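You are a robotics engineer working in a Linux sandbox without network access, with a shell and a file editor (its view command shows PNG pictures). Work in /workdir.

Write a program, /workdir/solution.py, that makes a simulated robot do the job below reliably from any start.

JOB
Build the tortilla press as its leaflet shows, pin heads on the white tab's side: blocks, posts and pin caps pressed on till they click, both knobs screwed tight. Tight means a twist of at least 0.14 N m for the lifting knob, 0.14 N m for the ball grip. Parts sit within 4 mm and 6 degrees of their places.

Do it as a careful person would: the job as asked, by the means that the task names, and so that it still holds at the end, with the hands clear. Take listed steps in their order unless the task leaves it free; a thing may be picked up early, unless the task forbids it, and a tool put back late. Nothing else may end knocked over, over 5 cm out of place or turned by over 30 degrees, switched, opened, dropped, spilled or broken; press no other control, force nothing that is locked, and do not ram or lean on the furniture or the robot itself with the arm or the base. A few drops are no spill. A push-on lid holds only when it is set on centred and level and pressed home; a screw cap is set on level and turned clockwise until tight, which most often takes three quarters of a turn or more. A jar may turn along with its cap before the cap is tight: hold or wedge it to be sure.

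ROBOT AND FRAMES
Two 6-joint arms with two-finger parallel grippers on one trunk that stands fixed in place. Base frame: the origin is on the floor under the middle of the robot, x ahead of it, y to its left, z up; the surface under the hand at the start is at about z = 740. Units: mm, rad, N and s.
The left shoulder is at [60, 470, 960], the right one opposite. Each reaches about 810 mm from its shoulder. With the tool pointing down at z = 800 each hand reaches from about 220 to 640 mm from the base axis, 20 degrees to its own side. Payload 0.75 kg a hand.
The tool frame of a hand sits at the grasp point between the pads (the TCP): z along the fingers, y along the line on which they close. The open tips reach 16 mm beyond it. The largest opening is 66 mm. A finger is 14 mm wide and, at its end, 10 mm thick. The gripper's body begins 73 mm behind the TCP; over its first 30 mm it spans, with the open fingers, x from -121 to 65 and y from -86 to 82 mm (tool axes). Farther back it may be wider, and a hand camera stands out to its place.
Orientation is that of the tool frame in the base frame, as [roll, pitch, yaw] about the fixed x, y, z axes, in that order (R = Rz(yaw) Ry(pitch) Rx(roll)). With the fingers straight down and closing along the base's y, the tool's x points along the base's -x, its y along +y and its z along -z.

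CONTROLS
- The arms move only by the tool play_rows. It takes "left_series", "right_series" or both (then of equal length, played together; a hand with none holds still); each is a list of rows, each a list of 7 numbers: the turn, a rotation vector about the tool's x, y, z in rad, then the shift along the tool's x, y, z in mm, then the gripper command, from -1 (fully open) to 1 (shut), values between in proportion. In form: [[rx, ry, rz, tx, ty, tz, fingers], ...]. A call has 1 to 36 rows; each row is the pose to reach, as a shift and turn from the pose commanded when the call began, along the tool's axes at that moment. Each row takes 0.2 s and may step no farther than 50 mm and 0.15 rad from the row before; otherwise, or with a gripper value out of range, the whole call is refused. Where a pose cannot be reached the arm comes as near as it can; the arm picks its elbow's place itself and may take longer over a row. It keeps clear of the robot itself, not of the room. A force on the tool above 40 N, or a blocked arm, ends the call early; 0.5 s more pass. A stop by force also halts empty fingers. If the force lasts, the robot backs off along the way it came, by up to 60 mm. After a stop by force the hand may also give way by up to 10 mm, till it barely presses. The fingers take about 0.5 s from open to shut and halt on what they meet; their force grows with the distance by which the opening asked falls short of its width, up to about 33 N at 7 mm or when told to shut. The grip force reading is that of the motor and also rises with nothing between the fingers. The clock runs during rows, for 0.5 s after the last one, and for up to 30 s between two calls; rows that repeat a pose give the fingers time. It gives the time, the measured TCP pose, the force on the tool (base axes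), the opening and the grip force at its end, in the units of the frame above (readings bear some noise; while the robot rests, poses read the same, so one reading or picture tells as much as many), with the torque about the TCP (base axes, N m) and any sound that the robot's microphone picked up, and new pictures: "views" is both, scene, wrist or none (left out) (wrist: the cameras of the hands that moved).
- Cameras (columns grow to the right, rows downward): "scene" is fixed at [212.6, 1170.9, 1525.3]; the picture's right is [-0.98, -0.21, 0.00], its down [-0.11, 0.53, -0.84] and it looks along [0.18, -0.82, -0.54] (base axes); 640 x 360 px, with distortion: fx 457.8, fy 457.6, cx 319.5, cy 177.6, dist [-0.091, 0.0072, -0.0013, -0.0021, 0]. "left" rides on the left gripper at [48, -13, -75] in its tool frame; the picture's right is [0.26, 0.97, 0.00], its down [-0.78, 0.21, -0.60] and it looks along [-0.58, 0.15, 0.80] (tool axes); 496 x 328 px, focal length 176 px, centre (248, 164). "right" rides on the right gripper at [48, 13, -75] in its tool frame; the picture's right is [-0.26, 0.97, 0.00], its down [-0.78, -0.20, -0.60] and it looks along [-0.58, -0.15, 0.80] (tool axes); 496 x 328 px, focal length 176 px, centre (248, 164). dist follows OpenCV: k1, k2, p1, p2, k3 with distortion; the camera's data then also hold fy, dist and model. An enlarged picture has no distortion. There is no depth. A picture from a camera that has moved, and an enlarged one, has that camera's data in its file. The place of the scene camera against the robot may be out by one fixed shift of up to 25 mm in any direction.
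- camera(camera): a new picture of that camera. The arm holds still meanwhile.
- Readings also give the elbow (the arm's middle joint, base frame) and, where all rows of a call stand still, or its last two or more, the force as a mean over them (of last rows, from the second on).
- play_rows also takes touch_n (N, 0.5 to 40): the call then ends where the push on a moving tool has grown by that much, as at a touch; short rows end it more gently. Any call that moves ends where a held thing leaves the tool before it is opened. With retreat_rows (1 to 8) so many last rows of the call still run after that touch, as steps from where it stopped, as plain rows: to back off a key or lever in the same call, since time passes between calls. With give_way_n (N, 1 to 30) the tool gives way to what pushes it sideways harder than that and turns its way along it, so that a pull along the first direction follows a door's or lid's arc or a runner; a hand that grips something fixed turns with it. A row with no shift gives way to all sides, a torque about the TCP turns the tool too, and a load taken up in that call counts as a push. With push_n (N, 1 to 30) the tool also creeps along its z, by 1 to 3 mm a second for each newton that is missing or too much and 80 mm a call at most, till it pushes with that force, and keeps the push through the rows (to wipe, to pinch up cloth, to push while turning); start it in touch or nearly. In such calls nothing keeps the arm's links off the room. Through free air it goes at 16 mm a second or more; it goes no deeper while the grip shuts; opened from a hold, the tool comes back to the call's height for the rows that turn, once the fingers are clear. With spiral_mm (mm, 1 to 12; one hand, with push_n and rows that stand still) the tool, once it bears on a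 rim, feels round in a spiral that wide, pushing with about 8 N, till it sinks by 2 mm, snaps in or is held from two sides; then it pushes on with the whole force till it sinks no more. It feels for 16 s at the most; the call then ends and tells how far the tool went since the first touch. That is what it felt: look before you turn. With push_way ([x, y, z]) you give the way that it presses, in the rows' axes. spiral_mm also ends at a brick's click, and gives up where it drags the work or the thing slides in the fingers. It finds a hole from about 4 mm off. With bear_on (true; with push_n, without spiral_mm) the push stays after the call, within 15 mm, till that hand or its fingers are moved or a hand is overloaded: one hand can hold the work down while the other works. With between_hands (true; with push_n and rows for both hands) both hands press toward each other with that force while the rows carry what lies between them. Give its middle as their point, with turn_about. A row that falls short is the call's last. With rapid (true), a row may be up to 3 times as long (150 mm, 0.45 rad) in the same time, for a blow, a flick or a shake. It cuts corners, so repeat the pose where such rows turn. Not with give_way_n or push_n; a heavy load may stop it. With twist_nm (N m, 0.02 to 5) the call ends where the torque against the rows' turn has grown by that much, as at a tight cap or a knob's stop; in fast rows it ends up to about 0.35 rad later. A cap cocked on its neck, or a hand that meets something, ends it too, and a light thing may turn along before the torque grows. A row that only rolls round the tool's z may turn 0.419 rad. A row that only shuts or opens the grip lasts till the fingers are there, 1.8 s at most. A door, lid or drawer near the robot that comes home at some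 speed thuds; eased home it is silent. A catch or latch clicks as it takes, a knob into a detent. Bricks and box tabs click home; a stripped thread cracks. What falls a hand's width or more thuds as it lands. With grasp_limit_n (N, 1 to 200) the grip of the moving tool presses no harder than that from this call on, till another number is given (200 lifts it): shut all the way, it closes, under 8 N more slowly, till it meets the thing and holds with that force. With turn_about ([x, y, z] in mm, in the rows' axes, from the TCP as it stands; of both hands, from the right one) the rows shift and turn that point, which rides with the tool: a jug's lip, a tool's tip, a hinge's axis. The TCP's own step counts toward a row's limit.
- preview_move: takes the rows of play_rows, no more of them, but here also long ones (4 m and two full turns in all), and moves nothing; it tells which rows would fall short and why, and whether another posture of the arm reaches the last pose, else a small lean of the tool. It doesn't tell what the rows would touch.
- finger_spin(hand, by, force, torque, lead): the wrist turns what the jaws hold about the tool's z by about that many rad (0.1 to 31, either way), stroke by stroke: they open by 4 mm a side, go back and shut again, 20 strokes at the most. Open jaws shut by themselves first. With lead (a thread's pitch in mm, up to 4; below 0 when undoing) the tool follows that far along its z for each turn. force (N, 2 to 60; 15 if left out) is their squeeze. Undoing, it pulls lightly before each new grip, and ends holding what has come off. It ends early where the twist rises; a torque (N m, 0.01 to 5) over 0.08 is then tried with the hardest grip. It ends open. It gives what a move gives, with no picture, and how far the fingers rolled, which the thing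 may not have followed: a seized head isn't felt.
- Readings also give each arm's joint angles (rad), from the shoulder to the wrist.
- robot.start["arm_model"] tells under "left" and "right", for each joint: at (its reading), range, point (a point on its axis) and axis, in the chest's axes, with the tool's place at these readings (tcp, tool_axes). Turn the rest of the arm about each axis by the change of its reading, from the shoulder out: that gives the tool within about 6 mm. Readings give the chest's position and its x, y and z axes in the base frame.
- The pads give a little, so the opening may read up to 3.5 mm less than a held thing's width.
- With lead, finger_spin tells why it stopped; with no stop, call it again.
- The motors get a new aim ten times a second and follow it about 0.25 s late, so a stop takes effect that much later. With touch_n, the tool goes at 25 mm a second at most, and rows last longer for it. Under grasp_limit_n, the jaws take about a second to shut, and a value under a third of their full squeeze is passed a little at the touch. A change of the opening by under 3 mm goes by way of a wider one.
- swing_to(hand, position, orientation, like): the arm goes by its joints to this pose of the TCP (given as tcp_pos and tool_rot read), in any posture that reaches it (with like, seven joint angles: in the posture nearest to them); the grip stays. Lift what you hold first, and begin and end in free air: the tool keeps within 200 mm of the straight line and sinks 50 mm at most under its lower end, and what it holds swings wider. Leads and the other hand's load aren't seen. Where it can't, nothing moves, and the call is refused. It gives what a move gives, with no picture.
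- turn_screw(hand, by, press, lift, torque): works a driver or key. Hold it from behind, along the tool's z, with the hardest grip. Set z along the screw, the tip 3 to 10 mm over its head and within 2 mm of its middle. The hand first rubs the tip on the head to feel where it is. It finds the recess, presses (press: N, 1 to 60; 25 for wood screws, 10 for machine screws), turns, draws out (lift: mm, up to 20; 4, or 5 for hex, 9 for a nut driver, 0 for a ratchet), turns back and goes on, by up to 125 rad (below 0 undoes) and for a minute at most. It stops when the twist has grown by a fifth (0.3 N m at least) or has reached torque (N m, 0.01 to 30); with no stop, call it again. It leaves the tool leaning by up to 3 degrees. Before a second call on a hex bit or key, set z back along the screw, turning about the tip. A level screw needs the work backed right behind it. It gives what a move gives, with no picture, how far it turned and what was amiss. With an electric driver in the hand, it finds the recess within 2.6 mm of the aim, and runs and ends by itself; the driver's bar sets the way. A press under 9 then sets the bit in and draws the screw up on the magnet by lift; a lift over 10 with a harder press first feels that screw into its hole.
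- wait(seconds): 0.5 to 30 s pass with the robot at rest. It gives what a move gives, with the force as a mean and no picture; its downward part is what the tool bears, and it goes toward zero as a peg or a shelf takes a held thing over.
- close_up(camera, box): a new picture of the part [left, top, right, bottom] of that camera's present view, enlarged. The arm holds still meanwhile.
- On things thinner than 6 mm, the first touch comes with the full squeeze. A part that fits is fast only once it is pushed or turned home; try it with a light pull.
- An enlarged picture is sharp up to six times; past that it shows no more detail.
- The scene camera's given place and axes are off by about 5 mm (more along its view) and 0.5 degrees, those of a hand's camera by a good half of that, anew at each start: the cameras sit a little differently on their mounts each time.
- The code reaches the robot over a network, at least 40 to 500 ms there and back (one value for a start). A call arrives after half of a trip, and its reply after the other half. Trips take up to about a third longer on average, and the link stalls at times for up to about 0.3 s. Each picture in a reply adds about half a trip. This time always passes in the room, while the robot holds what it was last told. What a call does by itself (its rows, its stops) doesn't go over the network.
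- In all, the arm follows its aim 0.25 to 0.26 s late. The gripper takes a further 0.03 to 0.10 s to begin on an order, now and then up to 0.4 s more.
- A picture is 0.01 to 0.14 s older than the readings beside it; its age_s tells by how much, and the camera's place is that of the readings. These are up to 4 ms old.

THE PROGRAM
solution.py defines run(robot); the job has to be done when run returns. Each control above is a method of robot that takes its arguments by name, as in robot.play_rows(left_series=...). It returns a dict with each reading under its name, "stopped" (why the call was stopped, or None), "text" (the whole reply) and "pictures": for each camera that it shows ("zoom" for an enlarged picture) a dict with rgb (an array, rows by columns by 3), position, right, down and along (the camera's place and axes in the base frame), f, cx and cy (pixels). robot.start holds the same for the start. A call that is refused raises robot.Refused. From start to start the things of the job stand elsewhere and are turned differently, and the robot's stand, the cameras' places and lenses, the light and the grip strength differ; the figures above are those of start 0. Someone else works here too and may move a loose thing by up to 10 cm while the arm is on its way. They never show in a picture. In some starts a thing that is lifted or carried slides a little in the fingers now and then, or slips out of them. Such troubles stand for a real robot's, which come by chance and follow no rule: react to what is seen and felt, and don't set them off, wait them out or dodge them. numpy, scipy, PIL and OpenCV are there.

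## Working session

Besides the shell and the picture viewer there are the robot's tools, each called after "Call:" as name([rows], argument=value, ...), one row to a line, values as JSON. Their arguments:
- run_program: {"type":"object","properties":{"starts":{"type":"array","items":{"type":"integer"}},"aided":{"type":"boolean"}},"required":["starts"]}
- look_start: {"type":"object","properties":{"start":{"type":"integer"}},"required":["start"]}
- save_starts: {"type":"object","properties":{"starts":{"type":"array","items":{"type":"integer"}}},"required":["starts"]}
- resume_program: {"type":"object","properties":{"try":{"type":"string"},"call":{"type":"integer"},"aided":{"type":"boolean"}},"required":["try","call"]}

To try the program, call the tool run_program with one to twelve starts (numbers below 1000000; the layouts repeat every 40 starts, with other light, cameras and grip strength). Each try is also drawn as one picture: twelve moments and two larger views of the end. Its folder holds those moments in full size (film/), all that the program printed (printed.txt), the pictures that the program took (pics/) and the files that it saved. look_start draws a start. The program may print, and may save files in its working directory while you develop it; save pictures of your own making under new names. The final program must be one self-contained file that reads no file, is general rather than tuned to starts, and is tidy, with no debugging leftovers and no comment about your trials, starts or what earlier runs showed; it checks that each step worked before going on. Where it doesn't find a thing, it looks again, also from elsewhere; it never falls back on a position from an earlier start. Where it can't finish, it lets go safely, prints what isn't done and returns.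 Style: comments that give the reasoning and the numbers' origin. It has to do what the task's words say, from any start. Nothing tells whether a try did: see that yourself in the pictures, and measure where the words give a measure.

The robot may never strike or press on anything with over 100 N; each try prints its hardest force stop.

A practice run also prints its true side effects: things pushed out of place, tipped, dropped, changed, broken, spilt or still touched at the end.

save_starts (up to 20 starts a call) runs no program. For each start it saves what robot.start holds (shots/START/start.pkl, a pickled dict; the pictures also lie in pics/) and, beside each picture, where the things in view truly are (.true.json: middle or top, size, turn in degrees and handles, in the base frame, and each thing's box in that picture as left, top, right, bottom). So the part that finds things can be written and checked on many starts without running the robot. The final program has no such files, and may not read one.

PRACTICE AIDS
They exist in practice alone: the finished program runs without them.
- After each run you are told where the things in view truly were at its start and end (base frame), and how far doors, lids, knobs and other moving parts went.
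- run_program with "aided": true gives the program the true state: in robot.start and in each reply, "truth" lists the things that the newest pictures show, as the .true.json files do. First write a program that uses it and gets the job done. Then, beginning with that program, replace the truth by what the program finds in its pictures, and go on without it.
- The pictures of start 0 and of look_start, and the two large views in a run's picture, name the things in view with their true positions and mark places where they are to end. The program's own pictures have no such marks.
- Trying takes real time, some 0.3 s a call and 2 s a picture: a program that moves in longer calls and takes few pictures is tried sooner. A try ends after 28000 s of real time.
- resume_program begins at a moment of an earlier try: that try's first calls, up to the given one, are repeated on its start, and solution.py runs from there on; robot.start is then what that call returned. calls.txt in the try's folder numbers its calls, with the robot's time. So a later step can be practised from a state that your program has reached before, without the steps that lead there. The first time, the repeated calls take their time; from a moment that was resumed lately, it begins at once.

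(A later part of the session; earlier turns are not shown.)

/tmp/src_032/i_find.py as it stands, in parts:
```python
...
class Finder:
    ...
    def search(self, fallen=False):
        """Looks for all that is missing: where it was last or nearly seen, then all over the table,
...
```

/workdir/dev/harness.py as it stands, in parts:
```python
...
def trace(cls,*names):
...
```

```bash
cd /workdir; cat dev/harness.py; cat src/i_find.py | head -150
```

```text
"""Development harness: loads src/ as module prog, traces it, and keeps checkpoints."""
import sys,os,types,time,pickle,glob,functools,traceback
sys.path[:0]=['/workdir/dev','/workdir']
import numpy as np, cv2, load
cv2.setNumThreads(1)
np.set_printoptions(precision=2,suppress=True,linewidth=220)
P=types.ModuleType('prog'); sys.modules['prog']=P; load.load(P.__dict__)
S=types.SimpleNamespace(n=0,clock=0,log=None,truth={},now=[],world=None,depth=0,fits=[],made=[],t0=time.time())
def log(*a):
    if S.log is None: S.log=open('trace.txt','w',buffering=1)
    print(f'{S.n:4d} {S.clock:6.1f} '+' '*S.depth+' '.join(str(x) for x in a),file=S.log)
class Proxy:
    def __init__(s,robot): s.r=robot; s.start=robot.start; s.Refused=robot.Refused; s.take(robot.start)
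    def take(s,r):
        S.clock=r.get('clock',S.clock)
        if r.get('truth'):
            S.now=r['truth']
            held=[a.held.kind for a in S.world.arms if a.held] if S.world else []
            for t in r['truth']:
                key=t['name'],tuple(t['centre']); old=S.truth.get(key)
                if S.world and t['name'] in NAMES and NAMES[t['name']] not in held and (old is None and any(k[0]==key[0] for k in S.truth) or old and old['tilt']!=t['tilt']):
                    log('   truth',NAMES[t['name']],t['centre'],t['yaw'],t['tilt'],t['foot_top_z'])
                S.truth[key]=t
    def __getattr__(s,name):
        f=getattr(s.r,name)
        def call(**k):
            S.n+=1; r=f(**k); s.take(r)
            extra=[l for l in r['text'].split('\n') if l and not l.startswith(('left_','right_','clock','chest','truth','left joints allow','right joints allow'))] if 'clock' in r else []
            if extra or name not in('play_rows','close_up'): log('  >',name,{a:b for a,b in k.items() if 'series' not in a},' | '.join(extra)[:400])
            return r
        return call
def overlay(pic,shape,poses,blockers):
    im=pic.rgb.copy()
    for pose,col in zip(poses,[(255,0,255),(0,255,0)]):
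        o=P.Outline(pic,shape,pose,blockers,spacing=4 if col[0]==0 else 9,most=1500)
        for (u,v) in o.pixels: cv2.circle(im,(int(u*16),int(v*16)),10,col,-1,cv2.LINE_AA,4)
    return im
def kind_of(shape): return next((k for k,v in P.SHAPES.items() if v is shape),None) or next((t.kind for t in S.world.things if t.shape is shape),'fingers')
def trace_fits():
    enl=P.Arm.enlarge
    def enl2(self,*a,**k):
        p=enl(self,*a,**k); p.n=S.n; p.tint=self.tint; p.side=self.side; return p
    P.Arm.enlarge=enl2
    init=P.Fit.__init__
    def init2(self,pictures,shape,guess,spread,blockers=(),*a,**k):
        init(self,pictures,shape,guess,spread,blockers,*a,**k); self.args=(pictures,shape,guess,spread,blockers); S.last=self; S.made.append(self)
    P.Fit.__init__=init2
    def report(f,found,what):
        pics,shape,guess,spread,bl=f.args; kind=what.kind if what else 'fingers'; d=P.own_difference(guess,f.pose)
        log(f'fit {kind} {found} sup {f.support:.2f} sur {f.surprise:.1f} det {f.details:.2f} n {f.count} d {d[:3].round(1)} {(d[3:]/P.DEG).round(1)} sd {np.sqrt(np.diag(f.spread))[:3]} {(np.sqrt(np.diag(f.spread))[3:]/P.DEG).round(1)}')
        os.makedirs('ov',exist_ok=True)
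        for p in pics: cv2.imwrite(f'ov/{p.n:04d}_{kind.replace(" ","")}.jpg',overlay(p,shape,[guess,f.pose],bl)[...,::-1])
        S.fits.append(dict(kind=kind,pics=[(p.n,p.tint,p.side) for p in pics],guess=guess,pose=f.pose,spread=spread,found=found,support=f.support,gap=[a.gap for a in S.world.arms if a.side==pics[0].side][0],bl=[(kind_of(s),T) for s,T in bl[:1]]+[(kind_of(s),T) for s,T in bl[1:] if kind_of(s)!='fingers']))
    for name in ('see','find_fingers','best_of'):
        def wrap(f,name):
            def g(self,*a,**k):
                S.last=None; S.made=[]; r=f(self,*a,**k); what=a[1] if len(a)>1 else None
                if S.made: S.last=max(S.made,key=lambda x:x.merit)
                if name=='best_of': report(r[1],f'best {r[0]}/{len(a[4])}',what)
                elif S.last: report(S.last,'ok' if r else 'FAIL',what)
                return r
            return g
        setattr(P.World,name,wrap(getattr(P.World,name),name))
def short(x):
    if isinstance(x,P.Arm): return x.side
    if isinstance(x,P.Thing): return f'{x.kind}{x.place.slot.start//6}'
    if isinstance(x,np.ndarray) and x.shape==(4,4): return f'{x[:3,3].round(1)}z{x[:3,2].round(2)}'
    if isinstance(x,(float,np.floating)): return f'{x:.2f}'
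    if isinstance(x,(list,tuple)): return '('+' '.join(short(v) for v in x[:4])+')'
    if isinstance(x,(int,str,bool,np.bool_,np.ndarray)) or x is None: return str(x)
    return type(x).__name__
def trace(cls,*names):
    for name in names:
        if not hasattr(cls,name): continue
        def wrap(f,name):
            def g(self,*a,**k):
                log(name,short(self) if isinstance(self,P.Arm) else '',*map(short,a),*[f'{x}={short(y)}' for x,y in k.items()]); S.depth+=1
                try: r=f(self,*a,**k)
                except Exception as e: log('!!',repr(e)[:200],'' if isinstance(e,P.Trouble) else traceback.format_exc(limit=-3)); raise
                finally: S.depth-=1
                if r is not None and r is not True: log(' =',short(r))
                return r
            return g
        setattr(cls,name,wrap(getattr(cls,name),name))
def trace_close_in():
    f=P.Arm.close_in; m=P.Arm.miss
    def miss(self,*a):
        r=m(self,*a); S.misses.append(r); return r
    def g(self,goal,*a,**k):
        S.misses=[]; r=f(self,goal,*a,**k)
        log('close_in',self.side,short(goal),r,' '.join(f'{np.linalg.norm(np.cross(x[:3],a[0])):.1f}/{x[:3]@a[0]:.1f}/{np.linalg.norm(x[3:])/P.DEG:.1f}' for x in S.misses),S.misses[-1][:3].round(1) if S.misses else '','trim',(self.trims[self.ways,range(6)]*1000).round(0),'F',self.force); return r
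    S.misses=[]; P.Arm.miss=miss; P.Arm.close_in=g
NAMES={'press base':'base','hinge block':'block','lever post':'post','pressing disc':'disc','top plate':'plate','press lever':'lever','long pin':'long pin','short pin':'short pin','pin cap':'cap','lifting knob':'knob','ball grip':'ball','pin rest':'rest'}
def true_pose(t):
    kind=NAMES[t['name']]; s=P.SHAPES[kind]; R=P.rot(t['yaw']*P.DEG*P.Z); c=np.array(t['centre'],float)
    if t['tilt']>45: R=R@P.rot(np.pi/2*P.X)
    lo=np.min([p.low for p in s.pieces],0); hi=np.max([p.high for p in s.pieces],0)
    T=P.frame(R,c-R@((lo+hi)/2))
    if t['tilt']<3 and t['foot_top_z'][0]<742: T[2,3]=742 if kind=='base' else 740
    return kind,T
def cheat(J,start):
    """things from the saved truth of this start"""
    import json
    d={}; w,F=J.world,J.finder
    for c in ('scene','left','right'):
        for t in json.load(open(f'/workdir/shots/{start}/pics/000_{c}.true.json'))['things']: d[t['name'],tuple(t['centre'])]=t
    d.update(S.truth)
    for t in d.values():
        if t['name'] in NAMES and NAMES[t['name']] in P.KIT:
            kind,T=true_pose(t); thing=next(x for x in F.missing if x.kind==kind); F.missing.remove(thing); w.things.append(thing)
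            thing.place.reset(T,P.carried(P.spread_of([2,2,.4],[.2,.2,2]),P.frame(T[:3,:3])))
    w.things+=F.riders; F.riders=[]; assert not F.missing,[x.kind for x in F.missing]
def start_no(): return int(os.getcwd().rsplit('start',1)[1].split('_')[0])
def finish():
    pickle.dump(S.fits,open('fits.pkl','wb')); pickle.dump(getattr(S,'moves',[]),open('moves.pkl','wb')); print('calls',S.n,'clock',S.clock,'real',round(time.time()-S.t0),'cpu',round(time.process_time()))
def checkpoint(obj,name=''):
    w=S.world; r=w.link.robot; rep=w.link.reply; w.link.robot=None; w.link.reply=None
    pickle.dump(obj,open(f'ck_{S.n}.pkl','wb')); w.link.robot=r; w.link.reply=rep; log('== checkpoint',S.n,name)
def restore(robot,run,n):
    obj=pickle.load(open(f'/workdir/runs/{run}/ck_{n}.pkl','rb')); w=S.world=getattr(obj,'world',obj)
    w.link.robot=Proxy(robot); w.link.reply=robot.start; S.n=n; return obj
def snap(arm,name,points=None,margin=30):
    p=arm.shoot(points,margin); os.makedirs('ov',exist_ok=True); cv2.imwrite(f'ov/{S.n:04d}_{name}.jpg',p.rgb[...,::-1]); return p
def truth(*kinds):
    return [(NAMES[t['name']],t['centre'],t['yaw'],t['tilt'],t['foot_top_z'],{k:v for k,v in t.items() if k not in('name','centre','yaw','tilt','foot_top_z','size','box')}) for t in S.now if NAMES.get(t['name']) in kinds]
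def state(arm):
    c=arm.angles(arm.command); f=arm.angles(arm.felt_command); r=arm.link.reply
    return f"F {arm.force.round(1)} inst {r[arm.side+'_wrist_force']} T {r[arm.side+'_torque']} cmd-q-sag {((c-arm.q-P.Posture(arm,arm.q).sag())*1000).round(0)} felt-cmd {((f-c)*1000).round(0)} gap {arm.gap}"
def off(f):
    return f'miss {f.miss().round(1)} turn {(P.own_difference(f.host.pose@f.seat,f.part.pose)[3:]/P.DEG).round(1)}'
def lies(part):
    h=P.HINGED.get(part.kind) or P.Hinged(P.DISC_SEAT,0*P.X,-89*P.Y,0)
    def f(T): return f'hole {(P.apply(P.inv(h.seat)@T,h.hole)-h.hole)[:2].round(1)} tail {(P.apply(P.inv(h.seat)@T,h.tail)-h.tail)[:2].round(1)}'
    t={NAMES[x['name']]:true_pose(x)[1] for x in S.now if NAMES.get(x['name']) in (part.kind,'base')}
    return f(part.place.value)+(' TRUE '+f(P.inv(t['base'])@t[part.kind]) if len(t)==2 else '')
def trace_all():
    trace_fits(); trace_close_in(); trace(P.World,'travel','overlook'); trace(P.Hands,'grasp','let_go','set_down','enter','line_up','lay_down','centre','move_aside','reach','screw','withdraw'); trace(P.Job,'thread','push_home','slide_press','straighten','recover','look_again','review','press_again')
    trace(P.Finder,'search','lose'); trace(P.Planner,'stroke','slide')
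    S.moves=[]; play=P.Arm.play
    def play2(self,poses,**k):
        q0=self.q; c=self.angles(np.array([self.command]+self.rows(poses))); r=play(self,poses,**k)
        S.moves.append(dict(n=S.n,side=self.side,q0=q0,q=self.q,cmd=c,load=self.load and self.load.kind,ok=r,opt=k,F=self.force,strain=self.strain,by=sys._getframe(1).f_code.co_name)); return r
    P.Arm.play=play2
    g=P.Arm.glide
    def glide(self,goal,*a,**k):
        r=g(self,goal,*a,**k); f=self.fitting
        log('glide',self.side,short(goal),'left',P.difference(self.pose,goal)[:3].round(1),'F',self.force,off(f) if f and f.part is self.held else ''); return r
    P.Arm.glide=glide
    lp=P.Link.play
    def lplay(self,moves,**k):
        r=lp(self,moves,**k); by=[x.name for x in traceback.extract_stack()]
        if len(moves)>1: log('both',[(a.side,a.force,a.pose[:3,3].round(1)) for a in moves],*[off(a.fitting) for a in moves if a.held])
        elif 'tighten' in by or 'roll' in by:
            a=next(iter(moves)); log('roll q6',round(a.q[5],3),'cmd',round(a.angles(a.command)[5],3),'twist',round(a.twist,2),'gap',a.gap,'z',a.pose[2,3].round(1),'F',a.force)
        return r
    P.Link.play=lplay
    lv=P.Hands.inspect
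    def inspect(self,arm,part,pose): lv(self,arm,part,pose); log('left',part.kind,lies(part))
    P.Hands.inspect=inspect
    rv=P.Job.review
    def review(self):
        r=rv(self); log('reviewed',*[k+' '+lies(self.fitted(k)) for k in P.HINGED if self.fitted(k)],'base',self.base.pose[:2,3].round(1),round(P.yaw_of(self.base.pose)/P.DEG,1)); return r
    P.Job.review=review
    hs=P.Hands.slide
    def slide(self,base,prods,way):
        log('SLIDE to',way[-1][:2,3].round(1),round(P.yaw_of(way[-1])/P.DEG,1),'via',way[12][:2,3].round(1),[(p.arm.side,p.grip.pose[:3,3].round(),p.grip.pose[:3,2].round(2),round(p.cost,1)) for p in prods]); hs(self,base,prods,way)
    P.Hands.slide=slide
    sf=P.Arm.set_fingers
    def set_fingers(self,o,*a,**k): sf(self,o,*a,**k); log('fingers',self.side,round(o,1),'gap',self.gap)
    P.Arm.set_fingers=set_fingers
    pl=P.Planner.plan
    def plan(self,part,*a,**k):
        t=time.process_time(); r0=pl(self,part,*a,**k); r=r0[1:]; lean=lambda h:round(np.arccos(min(1,-(h.pose@h.grip.pose)[2,2]))/P.DEG)
        if np.isinf(r0[0]): log('plan',short(part),'inf'); return r0
        log('plan',short(part),f'{r0[0]:.1f}',r[0].arm.side,'width',r[0].grip.width,'slant'*(r[0].grip is not r[0].grip.square),f'{r[0].cost:.1f}/{lean(r[0])} > {r[1].cost:.1f}/{lean(r[1])}',short(r[1].pose),r[2],f'cpu {time.process_time()-t:.1f}'); return r0
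    P.Planner.plan=plan
    for name in ('survey','upright','disc','plate','pin','knob','lever','cap','finish'):
        def wrap(f,name):
            def g(self,*a):
                log('#### step',name,*a)
                try: f(self,*a)
                except Exception as e: log('#### TROUBLE',repr(e),' < '.join(f'{x.name}:{x.lineno}' for x in traceback.extract_tb(e.__traceback__)[::-1] if 'src' in x.filename)); raise
                if name=='survey': log('corner',self.world.corner); errors()
            return g
        setattr(P.Job,name,wrap(getattr(P.Job,name),name))
    ji=P.Job.__init__
    def jinit(self,r): ji(self,r); S.job=self; S.world=self.world
    P.Job.__init__=jinit
    cf=P.Finder.confirm
    def confirm(self,arm,thing,*a):
        r=cf(self,arm,thing,*a)
        if r: log('FOUND',thing.kind,thing.middle.round(1),short(thing.pose),'yaw',round(P.yaw_of(thing.pose)/P.DEG,1))
        return r
    P.Finder.confirm=confirm
def errors():
    for t in S.world.things:
        c=[true_pose(x)[1] for x in S.truth.values() if NAMES.get(x['name'])==t.kind]
        if c and t.holder is None:
            T=min(c,key=lambda T:np.linalg.norm(T[:3,3]-t.pose[:3,3])); log('  error',t.kind,(t.pose[:3,3]-T[:3,3]).round(1),round(P.wrap(P.yaw_of(t.pose)-P.yaw_of(T),np.pi)/P.DEG,1))
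# ----------------------------------------------------------------------------------------------
# Finding things anywhere on the table
# ----------------------------------------------------------------------------------------------
# The kit, from large to small: what is found hides its colours from the search for the next.
KIT = ["base", "plate", "disc", "rest", "lever", "post", "post", "block", "block", "ball", "knob"]
# The rest has a groove for each pin and a hollow for each cap.
ON_REST = [("long pin", (-51, -33, 18)), ("short pin", (-17, -33, 18)), ("cap", (17, -7.5, 17)), ("cap", (51, -7.5, 17))]
# Where the cameras are aimed, from the table's corner. A picture shows a band of about 250 x 600 mm.
STATIONS = [(100, 140), (320, 140), (320, 360), (320, 630), (100, 630), (135, 360)]


class Ground:
    """The colours that a camera sees, drawn as a map of the table's plane with 1 mm to a cell.
    Beyond it lie the floor and the neighbouring kit."""
    SIZE = (532, 788)

    def __init__(self, arm, pictures):
        self.eye, self.corner = arm.eye[:3, 3], arm.corner.copy()
        cells = np.stack(np.mgrid[:self.SIZE[0], :self.SIZE[1]], -1) + self.corner
        seen = apply(inv(arm.eye), np.dstack([cells, np.full(self.SIZE, TABLE)]))
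        self.open, self.looks = np.zeros(self.SIZE, bool), {look: np.zeros(self.SIZE, np.float32) for look in LOOKS}
        for picture in pictures:
            pixels = picture.project(seen)
            inside = picture.inside(pixels) & (seen[..., 2] > 0)
            self.open |= inside
            for look, image in self.looks.items():
                image[inside] = picture.sample(picture.looks(look), pixels)[inside]
        # The fingers are grown by 4 mm, since their shape is only known well near the tips.
        coarse = apply(arm.mount.value, seen[::4, ::4].reshape(-1, 3))
        hidden = Shape(finger_pieces(arm.gap), margin=4).hides(coarse, arm.mount.value[:3, 3])
        self.open &= ~np.kron(hidden.reshape(seen[::4, ::4].shape[:2]), np.ones((4, 4), bool))

    def shadows(self, shape, pose):
        """The outline of each piece on the map (as column, row) and its colour, the lowest first."""
        found = []
        for piece in shape.pieces:
            corners = apply(pose, piece.corners)
            flat = self.eye + (corners - self.eye) * (self.eye[2] - TABLE) / (self.eye[2] - corners[:, 2:])
            outline = cv2.convexHull(np.float32(flat[:, :2] - self.corner))[:, 0, ::-1]
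            found.append((corners[:, 2].max(), outline, piece.radius, piece.colour or "steel"))
        return [entry[1:] for entry in sorted(found, key=lambda entry: entry[0])]

    def evidence(self, look, things):
        """From -1 to 1: how far each cell speaks for a new piece of that look. A part may have
        fallen onto the press, so that only takes away its own colours."""
        taken = np.uint8(~self.open)
        for thing in things:
            for outline, _, colour in self.shadows(thing.shape, thing.pose):
                if thing.root.kind != "base" or set(LOOKS[colour]) & set(LOOKS[look]) or look == "wood":
                    cv2.fillConvexPoly(taken, np.int32(outline), 1)
        return (2 * self.looks[look] - 1) * (cv2.dilate(taken, np.ones((7, 7))) == 0)

    def stands(self, cell, lay, shape, things):
        """Where a thing stands whose middle shows at a cell: on the press's plate or deck, or on the table."""
        middle, sight = apply(lay, shape.middle), np.r_[cell + self.corner, TABLE] - self.eye
        for level in (FEET + DECK + 20, FEET + DECK, 0):
            point = self.eye + sight * (middle[2] + level - self.eye[2]) / sight[2]
            under = np.array([[*point[:2], TABLE + level - 3]])
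            if not level or shape.reach < 120 and any(thing.shape.distance(apply(inv(thing.pose), under)) < 0 for thing in things
                                                      if thing.kind in ("base", "plate")):
                return point - middle

    def proposals(self, shape, lays, period, things):
        """Places where a shape covers its own colours and has others round it, the best first, each
        with the poses that suit it. The outline is tried in all turns round the thickest patches of
        its colour. The score is 1.5 at best; a part that is half hidden still gets 0.55."""
        cell = int(np.clip(shape.reach / 20, 1, 4))
        half, slack = int((1.6 * shape.reach + 8) / cell), int((0.4 * shape.reach + 10) / cell)
        main, maps = shape.pieces[0].colour or "steel", {}
        for look in {piece.colour or "steel" for piece in shape.pieces}:
            small = cv2.resize(self.evidence(look, things), None, fx=1 / cell, fy=1 / cell, interpolation=cv2.INTER_AREA)
            maps[look] = np.pad(small, half + slack)
        heat = cv2.GaussianBlur(np.maximum(maps[main], 0), (0, 0), 0.4 * shape.reach / cell)
        heat, found = np.ascontiguousarray(heat[half + slack:-half - slack, half + slack:-half - slack]), []
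        for _ in range(6):
            row, column = np.unravel_index(np.argmax(heat), heat.shape)
            if heat[row, column] < 0.04:
                break
            cv2.circle(heat, (int(column), int(row)), int(1.5 * slack), 0, -1)
            seed, size = cell * np.array([row, column]), 2 * (half + slack) + 1
            for lay in lays:
                place, tries = self.stands(seed, lay, shape, things), []
                upright = abs(lay[2, 2]) > 0.9
                for yaw in np.arange(0, period if upright else 2 * np.pi, min(10 / shape.reach, 0.3)):
                    pose = moved(turn(yaw * Z) @ lay, place)
                    score = sum(cv2.matchTemplate(maps[look][row:row + size, column:column + size], weights, cv2.TM_CCORR)
                                for look, weights in self.template(shape, pose, seed, cell, half, main).items())
                    best = np.unravel_index(np.argmax(score), score.shape)
                    scale = 1 - (apply(pose, shape.middle)[2] - TABLE) / (self.eye[2] - TABLE)
                    tries.append((score[best], moved(pose, np.r_[scale * cell * (np.array(best) - slack), 0])))
                found += [entry for entry in tries if entry[0] > 0.55]
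        places = []
        for _, pose in sorted(found, key=lambda entry: -entry[0]):
            poses = next((poses for poses in places
                          if np.linalg.norm(apply(pose, shape.middle) - apply(poses[0], shape.middle)) < shape.reach / 2), None)
            if poses is None:
                places.append([pose])
            elif all(np.linalg.norm(rotvec(inv(other) @ pose)) > (0.5 if period <= np.pi else 1.0) for other in poses):
                poses.append(pose)
        return places

    def template(self, shape, pose, seed, cell, half, main):
        """Weights by look: they add up to 1 inside the outline, and to -0.5 in a band round it."""
        labels, looks = np.zeros((2 * half + 1,) * 2, np.uint8), [None, main]
        for outline, radius, colour in self.shadows(shape, pose):
            looks += [colour] * (colour not in looks)
            outline = np.int32(16 * ((outline - seed[::-1]) / cell + half))
            cv2.fillConvexPoly(labels, outline, looks.index(colour), shift=4)
        band = (cv2.dilate(labels, np.ones((2 * (5 // cell) + 3,) * 2)) > 0) & (labels == 0)
        weights = {look: np.float32((labels == k) / np.count_nonzero(labels)) for k, look in enumerate(looks) if k}
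        weights[main] -= np.float32(band / (2 * band.sum()))
        return weights


class Finder:
    def __init__(self, world):
        self.world = world
        self.missing = [Thing(world.belief, kind, np.eye(4), np.eye(6)) for kind in KIT]
        self.riders = [Thing(world.belief, kind, shift(*place) @ ACROSS, spread_of([0.7, 0.7, 1.5], [1.5, 1, 0.1]))
                       for kind, place in ON_REST]
        for part in self.riders:
            part.holder = self.missing[KIT.index("rest")]
        self.base, self.ready, self.hints = self.missing[0], [], {}

    def survey(self):
        """The base is large and its edges are straight, so it tells each camera how it is tilted.
        That comes first; then the table's edges can be measured, and the small parts placed."""
        world, (left, right) = self.world, self.world.arms
        for y in (130, 280, -20):
            if self.base in self.missing and world.overlook((390, y, TABLE), 330, [left]):
                self.get_ready(left)
                self.find_corner(left)
                self.scan(left, [self.base])
        if self.base in self.missing:
            raise Trouble("the base can't be found")
        if right not in self.ready:
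            self.find_corner(left)
            self.scan(left, self.missing)
            world.overlook((*world.corner + (110, 170), TABLE), 330, [right])
            self.get_ready(right)
            world.see(right, self.base)
            self.scan(right, self.missing)
            self.find_corner(right, axes=[1])
        self.search()

    def get_ready(self, arm):
        if arm not in self.ready:
            arm.tint = table_tint(arm.shoot().rgb)
            self.world.find_fingers(arm)
            self.ready.append(arm)
```

```bash
cd /workdir; sed -n 150,243p src/i_find.py; for r in runs/03[012]_*; do echo $r $(grep -E 'plan (long|short) pin.*True' $r/trace.txt | sed -E 's/.*plan (long|short) pin[0-9]+ ([0-9.]+) .* > ([0-9.]+)\/.*/\1:\3/' | uniq | head -6 | tr '\n' ' '); done
```

```text
            self.ready.append(arm)

    def find_corner(self, arm, axes=(0, 1)):
        """The table's corner is where the quarter plane begins that holds most of the table's colour
        and least of others. The parts hide much of the table, so other colours count for less."""
        picture, cells = arm.shoot(), np.stack(np.mgrid[560:120:-3, 400:-420:-3], -1)
        seen = apply(inv(arm.eye), np.dstack([cells, np.full(cells.shape[:2], TABLE)]))
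        pixels = picture.project(seen)
        votes = (picture.sample(picture.looks("table"), pixels) - 0.25) * picture.inside(pixels) * (seen[..., 2] > 0)
        votes *= picture.sample(picture.looks("black"), pixels) < 0.5
        best = np.argmax(votes.cumsum(0).cumsum(1))
        self.world.corner[list(axes)] = cells.reshape(-1, 2)[best, list(axes)]

    def lose(self, thing):
        """A thing is not where it was; it takes along what rides on it."""
        thing.ride_on(None)
        self.riders += [part for part in self.world.things if part.root is thing and part is not thing]
        self.world.things = [other for other in self.world.things if other.root is not thing]
        self.missing.append(thing)
        self.hints[thing] = thing.middle

    def search(self, fallen=False):
        """Looks for all that is missing: where it was last or nearly seen, then all over the table,
        then from other sides, and at last for parts that lie askew."""
        world = self.world
        for count, (heading, step) in enumerate([(0, 0), (50, 45), (-50, -45)]):
            places = [(self.hints[thing][:2], 260, heading + more)
                      for thing in self.missing if thing in self.hints for more in (0, 90)]
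            places += [(world.corner + station + (step / 2, step), 330, heading) for station in STATIONS]
            for place, distance, turned in places:
                arm = self.missing and world.overlook((*place, TABLE), distance, world.arms, turned)
                if arm:
                    self.scan(arm, self.missing, fallen or count > 0, count > 1)
        if self.missing:
            raise Trouble("can't find the " + ", ".join(thing.kind for thing in self.missing))

    def outfit(self, thing):
        """A thing's shape with all that rides on it."""
        shape = thing.shape
        for part in self.riders:
            if part.root is thing:
                shape = shape.joined(part.shape, inv(thing.pose) @ part.pose)
        return shape

    def scan(self, arm, things, fallen=False, leaning=False):
        """Looks for some things from where the hand is."""
        pictures = [arm.enlarge(np.array([left * arm.lens.width, 0]), 0.5) for left in (0, 0.25, 0.5)] if things else []
        ground, failed = None, set()
        for thing in list(things):
            if thing.kind in failed:
                continue
            # Each find tells more of where the camera is, so the map is drawn anew.
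            ground, shape = ground or Ground(arm, pictures), self.outfit(thing)
            period = 0.01 if thing.kind in ROUND else np.pi if thing.kind in ("block", "post") else 2 * np.pi
            places = ground.proposals(shape, LAYS[thing.kind][:None if fallen else 1], period, self.world.things)
            if any(self.confirm(arm, thing, shape, poses[:6 if fallen else 3], leaning) for poses in places[:3]):
                ground = None
            else:
                failed.add(thing.kind)

    def confirm(self, arm, thing, shape, poses, leaning):
        """Takes a close look at one place, where a thing may lie in any of these poses. Colours
        hardly tell one end from the other, so its dowels, stud or tab have to. A plain box needs
        more support, since the floor's boards and the leaflet's lines give it some."""
        # Plate and lever may lie askew on the base, so the base is told by its own edges.
        riders = [part for part in self.riders if part.root is thing]
        shape, hiding = (thing.shape, riders) if thing is self.base else (shape, [])
        world, guesses, middle = self.world, [], shift(*shape.middle)

        def put(pose, shifts):
            thing.place.reset(pose, 0 * np.eye(6))
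            thing.loosen([shifts, shifts, 6 if leaning else 0.5], [10, 10, 6] if leaning else [0.3, 0.3, 5])

        for pose in poses:
            put(pose, 4)
            guesses.append((pose, world.expect(arm, thing)[2]))
        k, fit = world.best_of(arm, thing, shape, arm.shoot(apply(poses[0], shape.corners), 14), guesses, hiding)
        plain, pose = thing.kind in ("block", "post"), arm.eye @ fit.pose
        if fit.support < least_support(thing.kind) or (apply(pose, shape.middle)[:2] < world.corner + 3).any():
            return False
        self.hints[thing] = apply(pose, shape.pieces[0].middle)
        if fit.support < 0.68 if plain else fit.details < 0.35 and thing.kind not in ROUND:
            return False
        # It lies flat on what it lies on; what the picture says otherwise is an error of the arm.
        step = difference(poses[k] @ middle, pose @ middle)
        level = frame(rot(step[5] * Z) @ poses[k][:3, :3], apply(poses[k], shape.middle) + step[:3] * [1, 1, 0])
        put(level @ inv(middle), 15)
        world.things += [thing] + riders
        if not world.see(arm, thing, start=pose):
            del world.things[-1 - len(riders):]
            return False
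        self.missing.remove(thing)
        self.riders = [part for part in self.riders if part not in riders]
        return True
runs/030_start0 long:1.5 short:1.1
runs/030_start12 long:2.4 short:1.0
runs/030_start14 long:1.3
runs/030_start18 long:1.5 short:1.2
runs/030_start2 long:3.5
runs/030_start3 long:1.4 short:1.0
runs/030_start5 long:1.4 short:1.0
runs/030_start8 long:3.7 short:1.1
runs/031_start1
runs/031_start10 long:1.5 short:1.2
runs/031_start11 long:1.6 short:1.0
runs/031_start13 long:1.4 long:1.3 short:1.5
runs/031_start4 long:3.6 short:1.0
runs/031_start6 long:1.4 short:1.0
runs/031_start7
runs/031_start9 long:1.2 short:1.5
runs/032_start10 long:1.3 short:1.2
runs/032_start13 long:1.4 short:1.0
runs/032_start15 long:1.4 short:1.5
runs/032_start16 long:1.4 short:1.0
runs/032_start4 long:4.4 short:1.0
runs/032_start6 long:1.3 short:1.0
runs/032_start7 long:1.3 short:1.4
runs/032_start9 long:1.4 short:1.5
```

```bash
cd /workdir; python3 - <<'E'
import glob,re
for f in sorted(glob.glob('runs/03[012]_*/trace.txt')):
    out=[];inc=False;n=0
    for l in open(f):
        if '#### step' in l: inc='step cap' in l; n=0; ent=False
        if not inc: continue
        if ' enter ' in l: ent=True; n=0
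        if ent and 'both' in l: n+=1
        if ent and 'heard' in l: out.append(f"{re.search('heard: ([a-z, ]+)',l).group(1).strip()}@{n}")
    print(f.split('/')[1],out)
E
```

```text
030_start0 []
030_start12 []
030_start14 []
030_start18 []
030_start2 []
030_start3 []
030_start5 []
030_start8 ['snap@0', 'snap@0']
031_start1 []
031_start10 ['snap, pop@0', 'snap@2', 'snap@2', 'snap@0']
031_start11 ['pop@0', 'snap@0', 'snap@2', 'snap@0']
031_start13 ['pop@0', 'snap, snap@0', 'pop@1', 'snap@2', 'snap@0']
031_start4 []
031_start6 ['pop@0', 'snap@0', 'snap@2', 'snap@0']
031_start7 []
031_start9 []
032_start10 ['snap@0', 'snap@2', 'snap@0']
032_start13 ['snap, pop, pop@0', 'snap@2', 'snap@2']
032_start15 ['snap@0', 'snap@0']
032_start16 ['snap@0', 'snap@0']
032_start4 ['pop@1', 'pop@2', 'snap@4', 'snap@4', 'pop@1', 'pop@2', 'snap@6', 'snap@6', 'pop@1', 'pop@2', 'snap@6', 'snap@6', 'pop@1', 'pop@2', 'snap@4', 'snap@4', 'pop@1', 'pop@2', 'snap@4', 'snap@4', 'pop@1', 'pop@3']
032_start6 ['pop@0', 'snap, snap, pop@0', 'pop@1', 'snap@2', 'snap@2', 'snap@0']
032_start7 ['snap@0', 'snap@0']
032_start9 ['snap@0', 'snap@2', 'pop@1', 'snap@3', 'snap@5']
```

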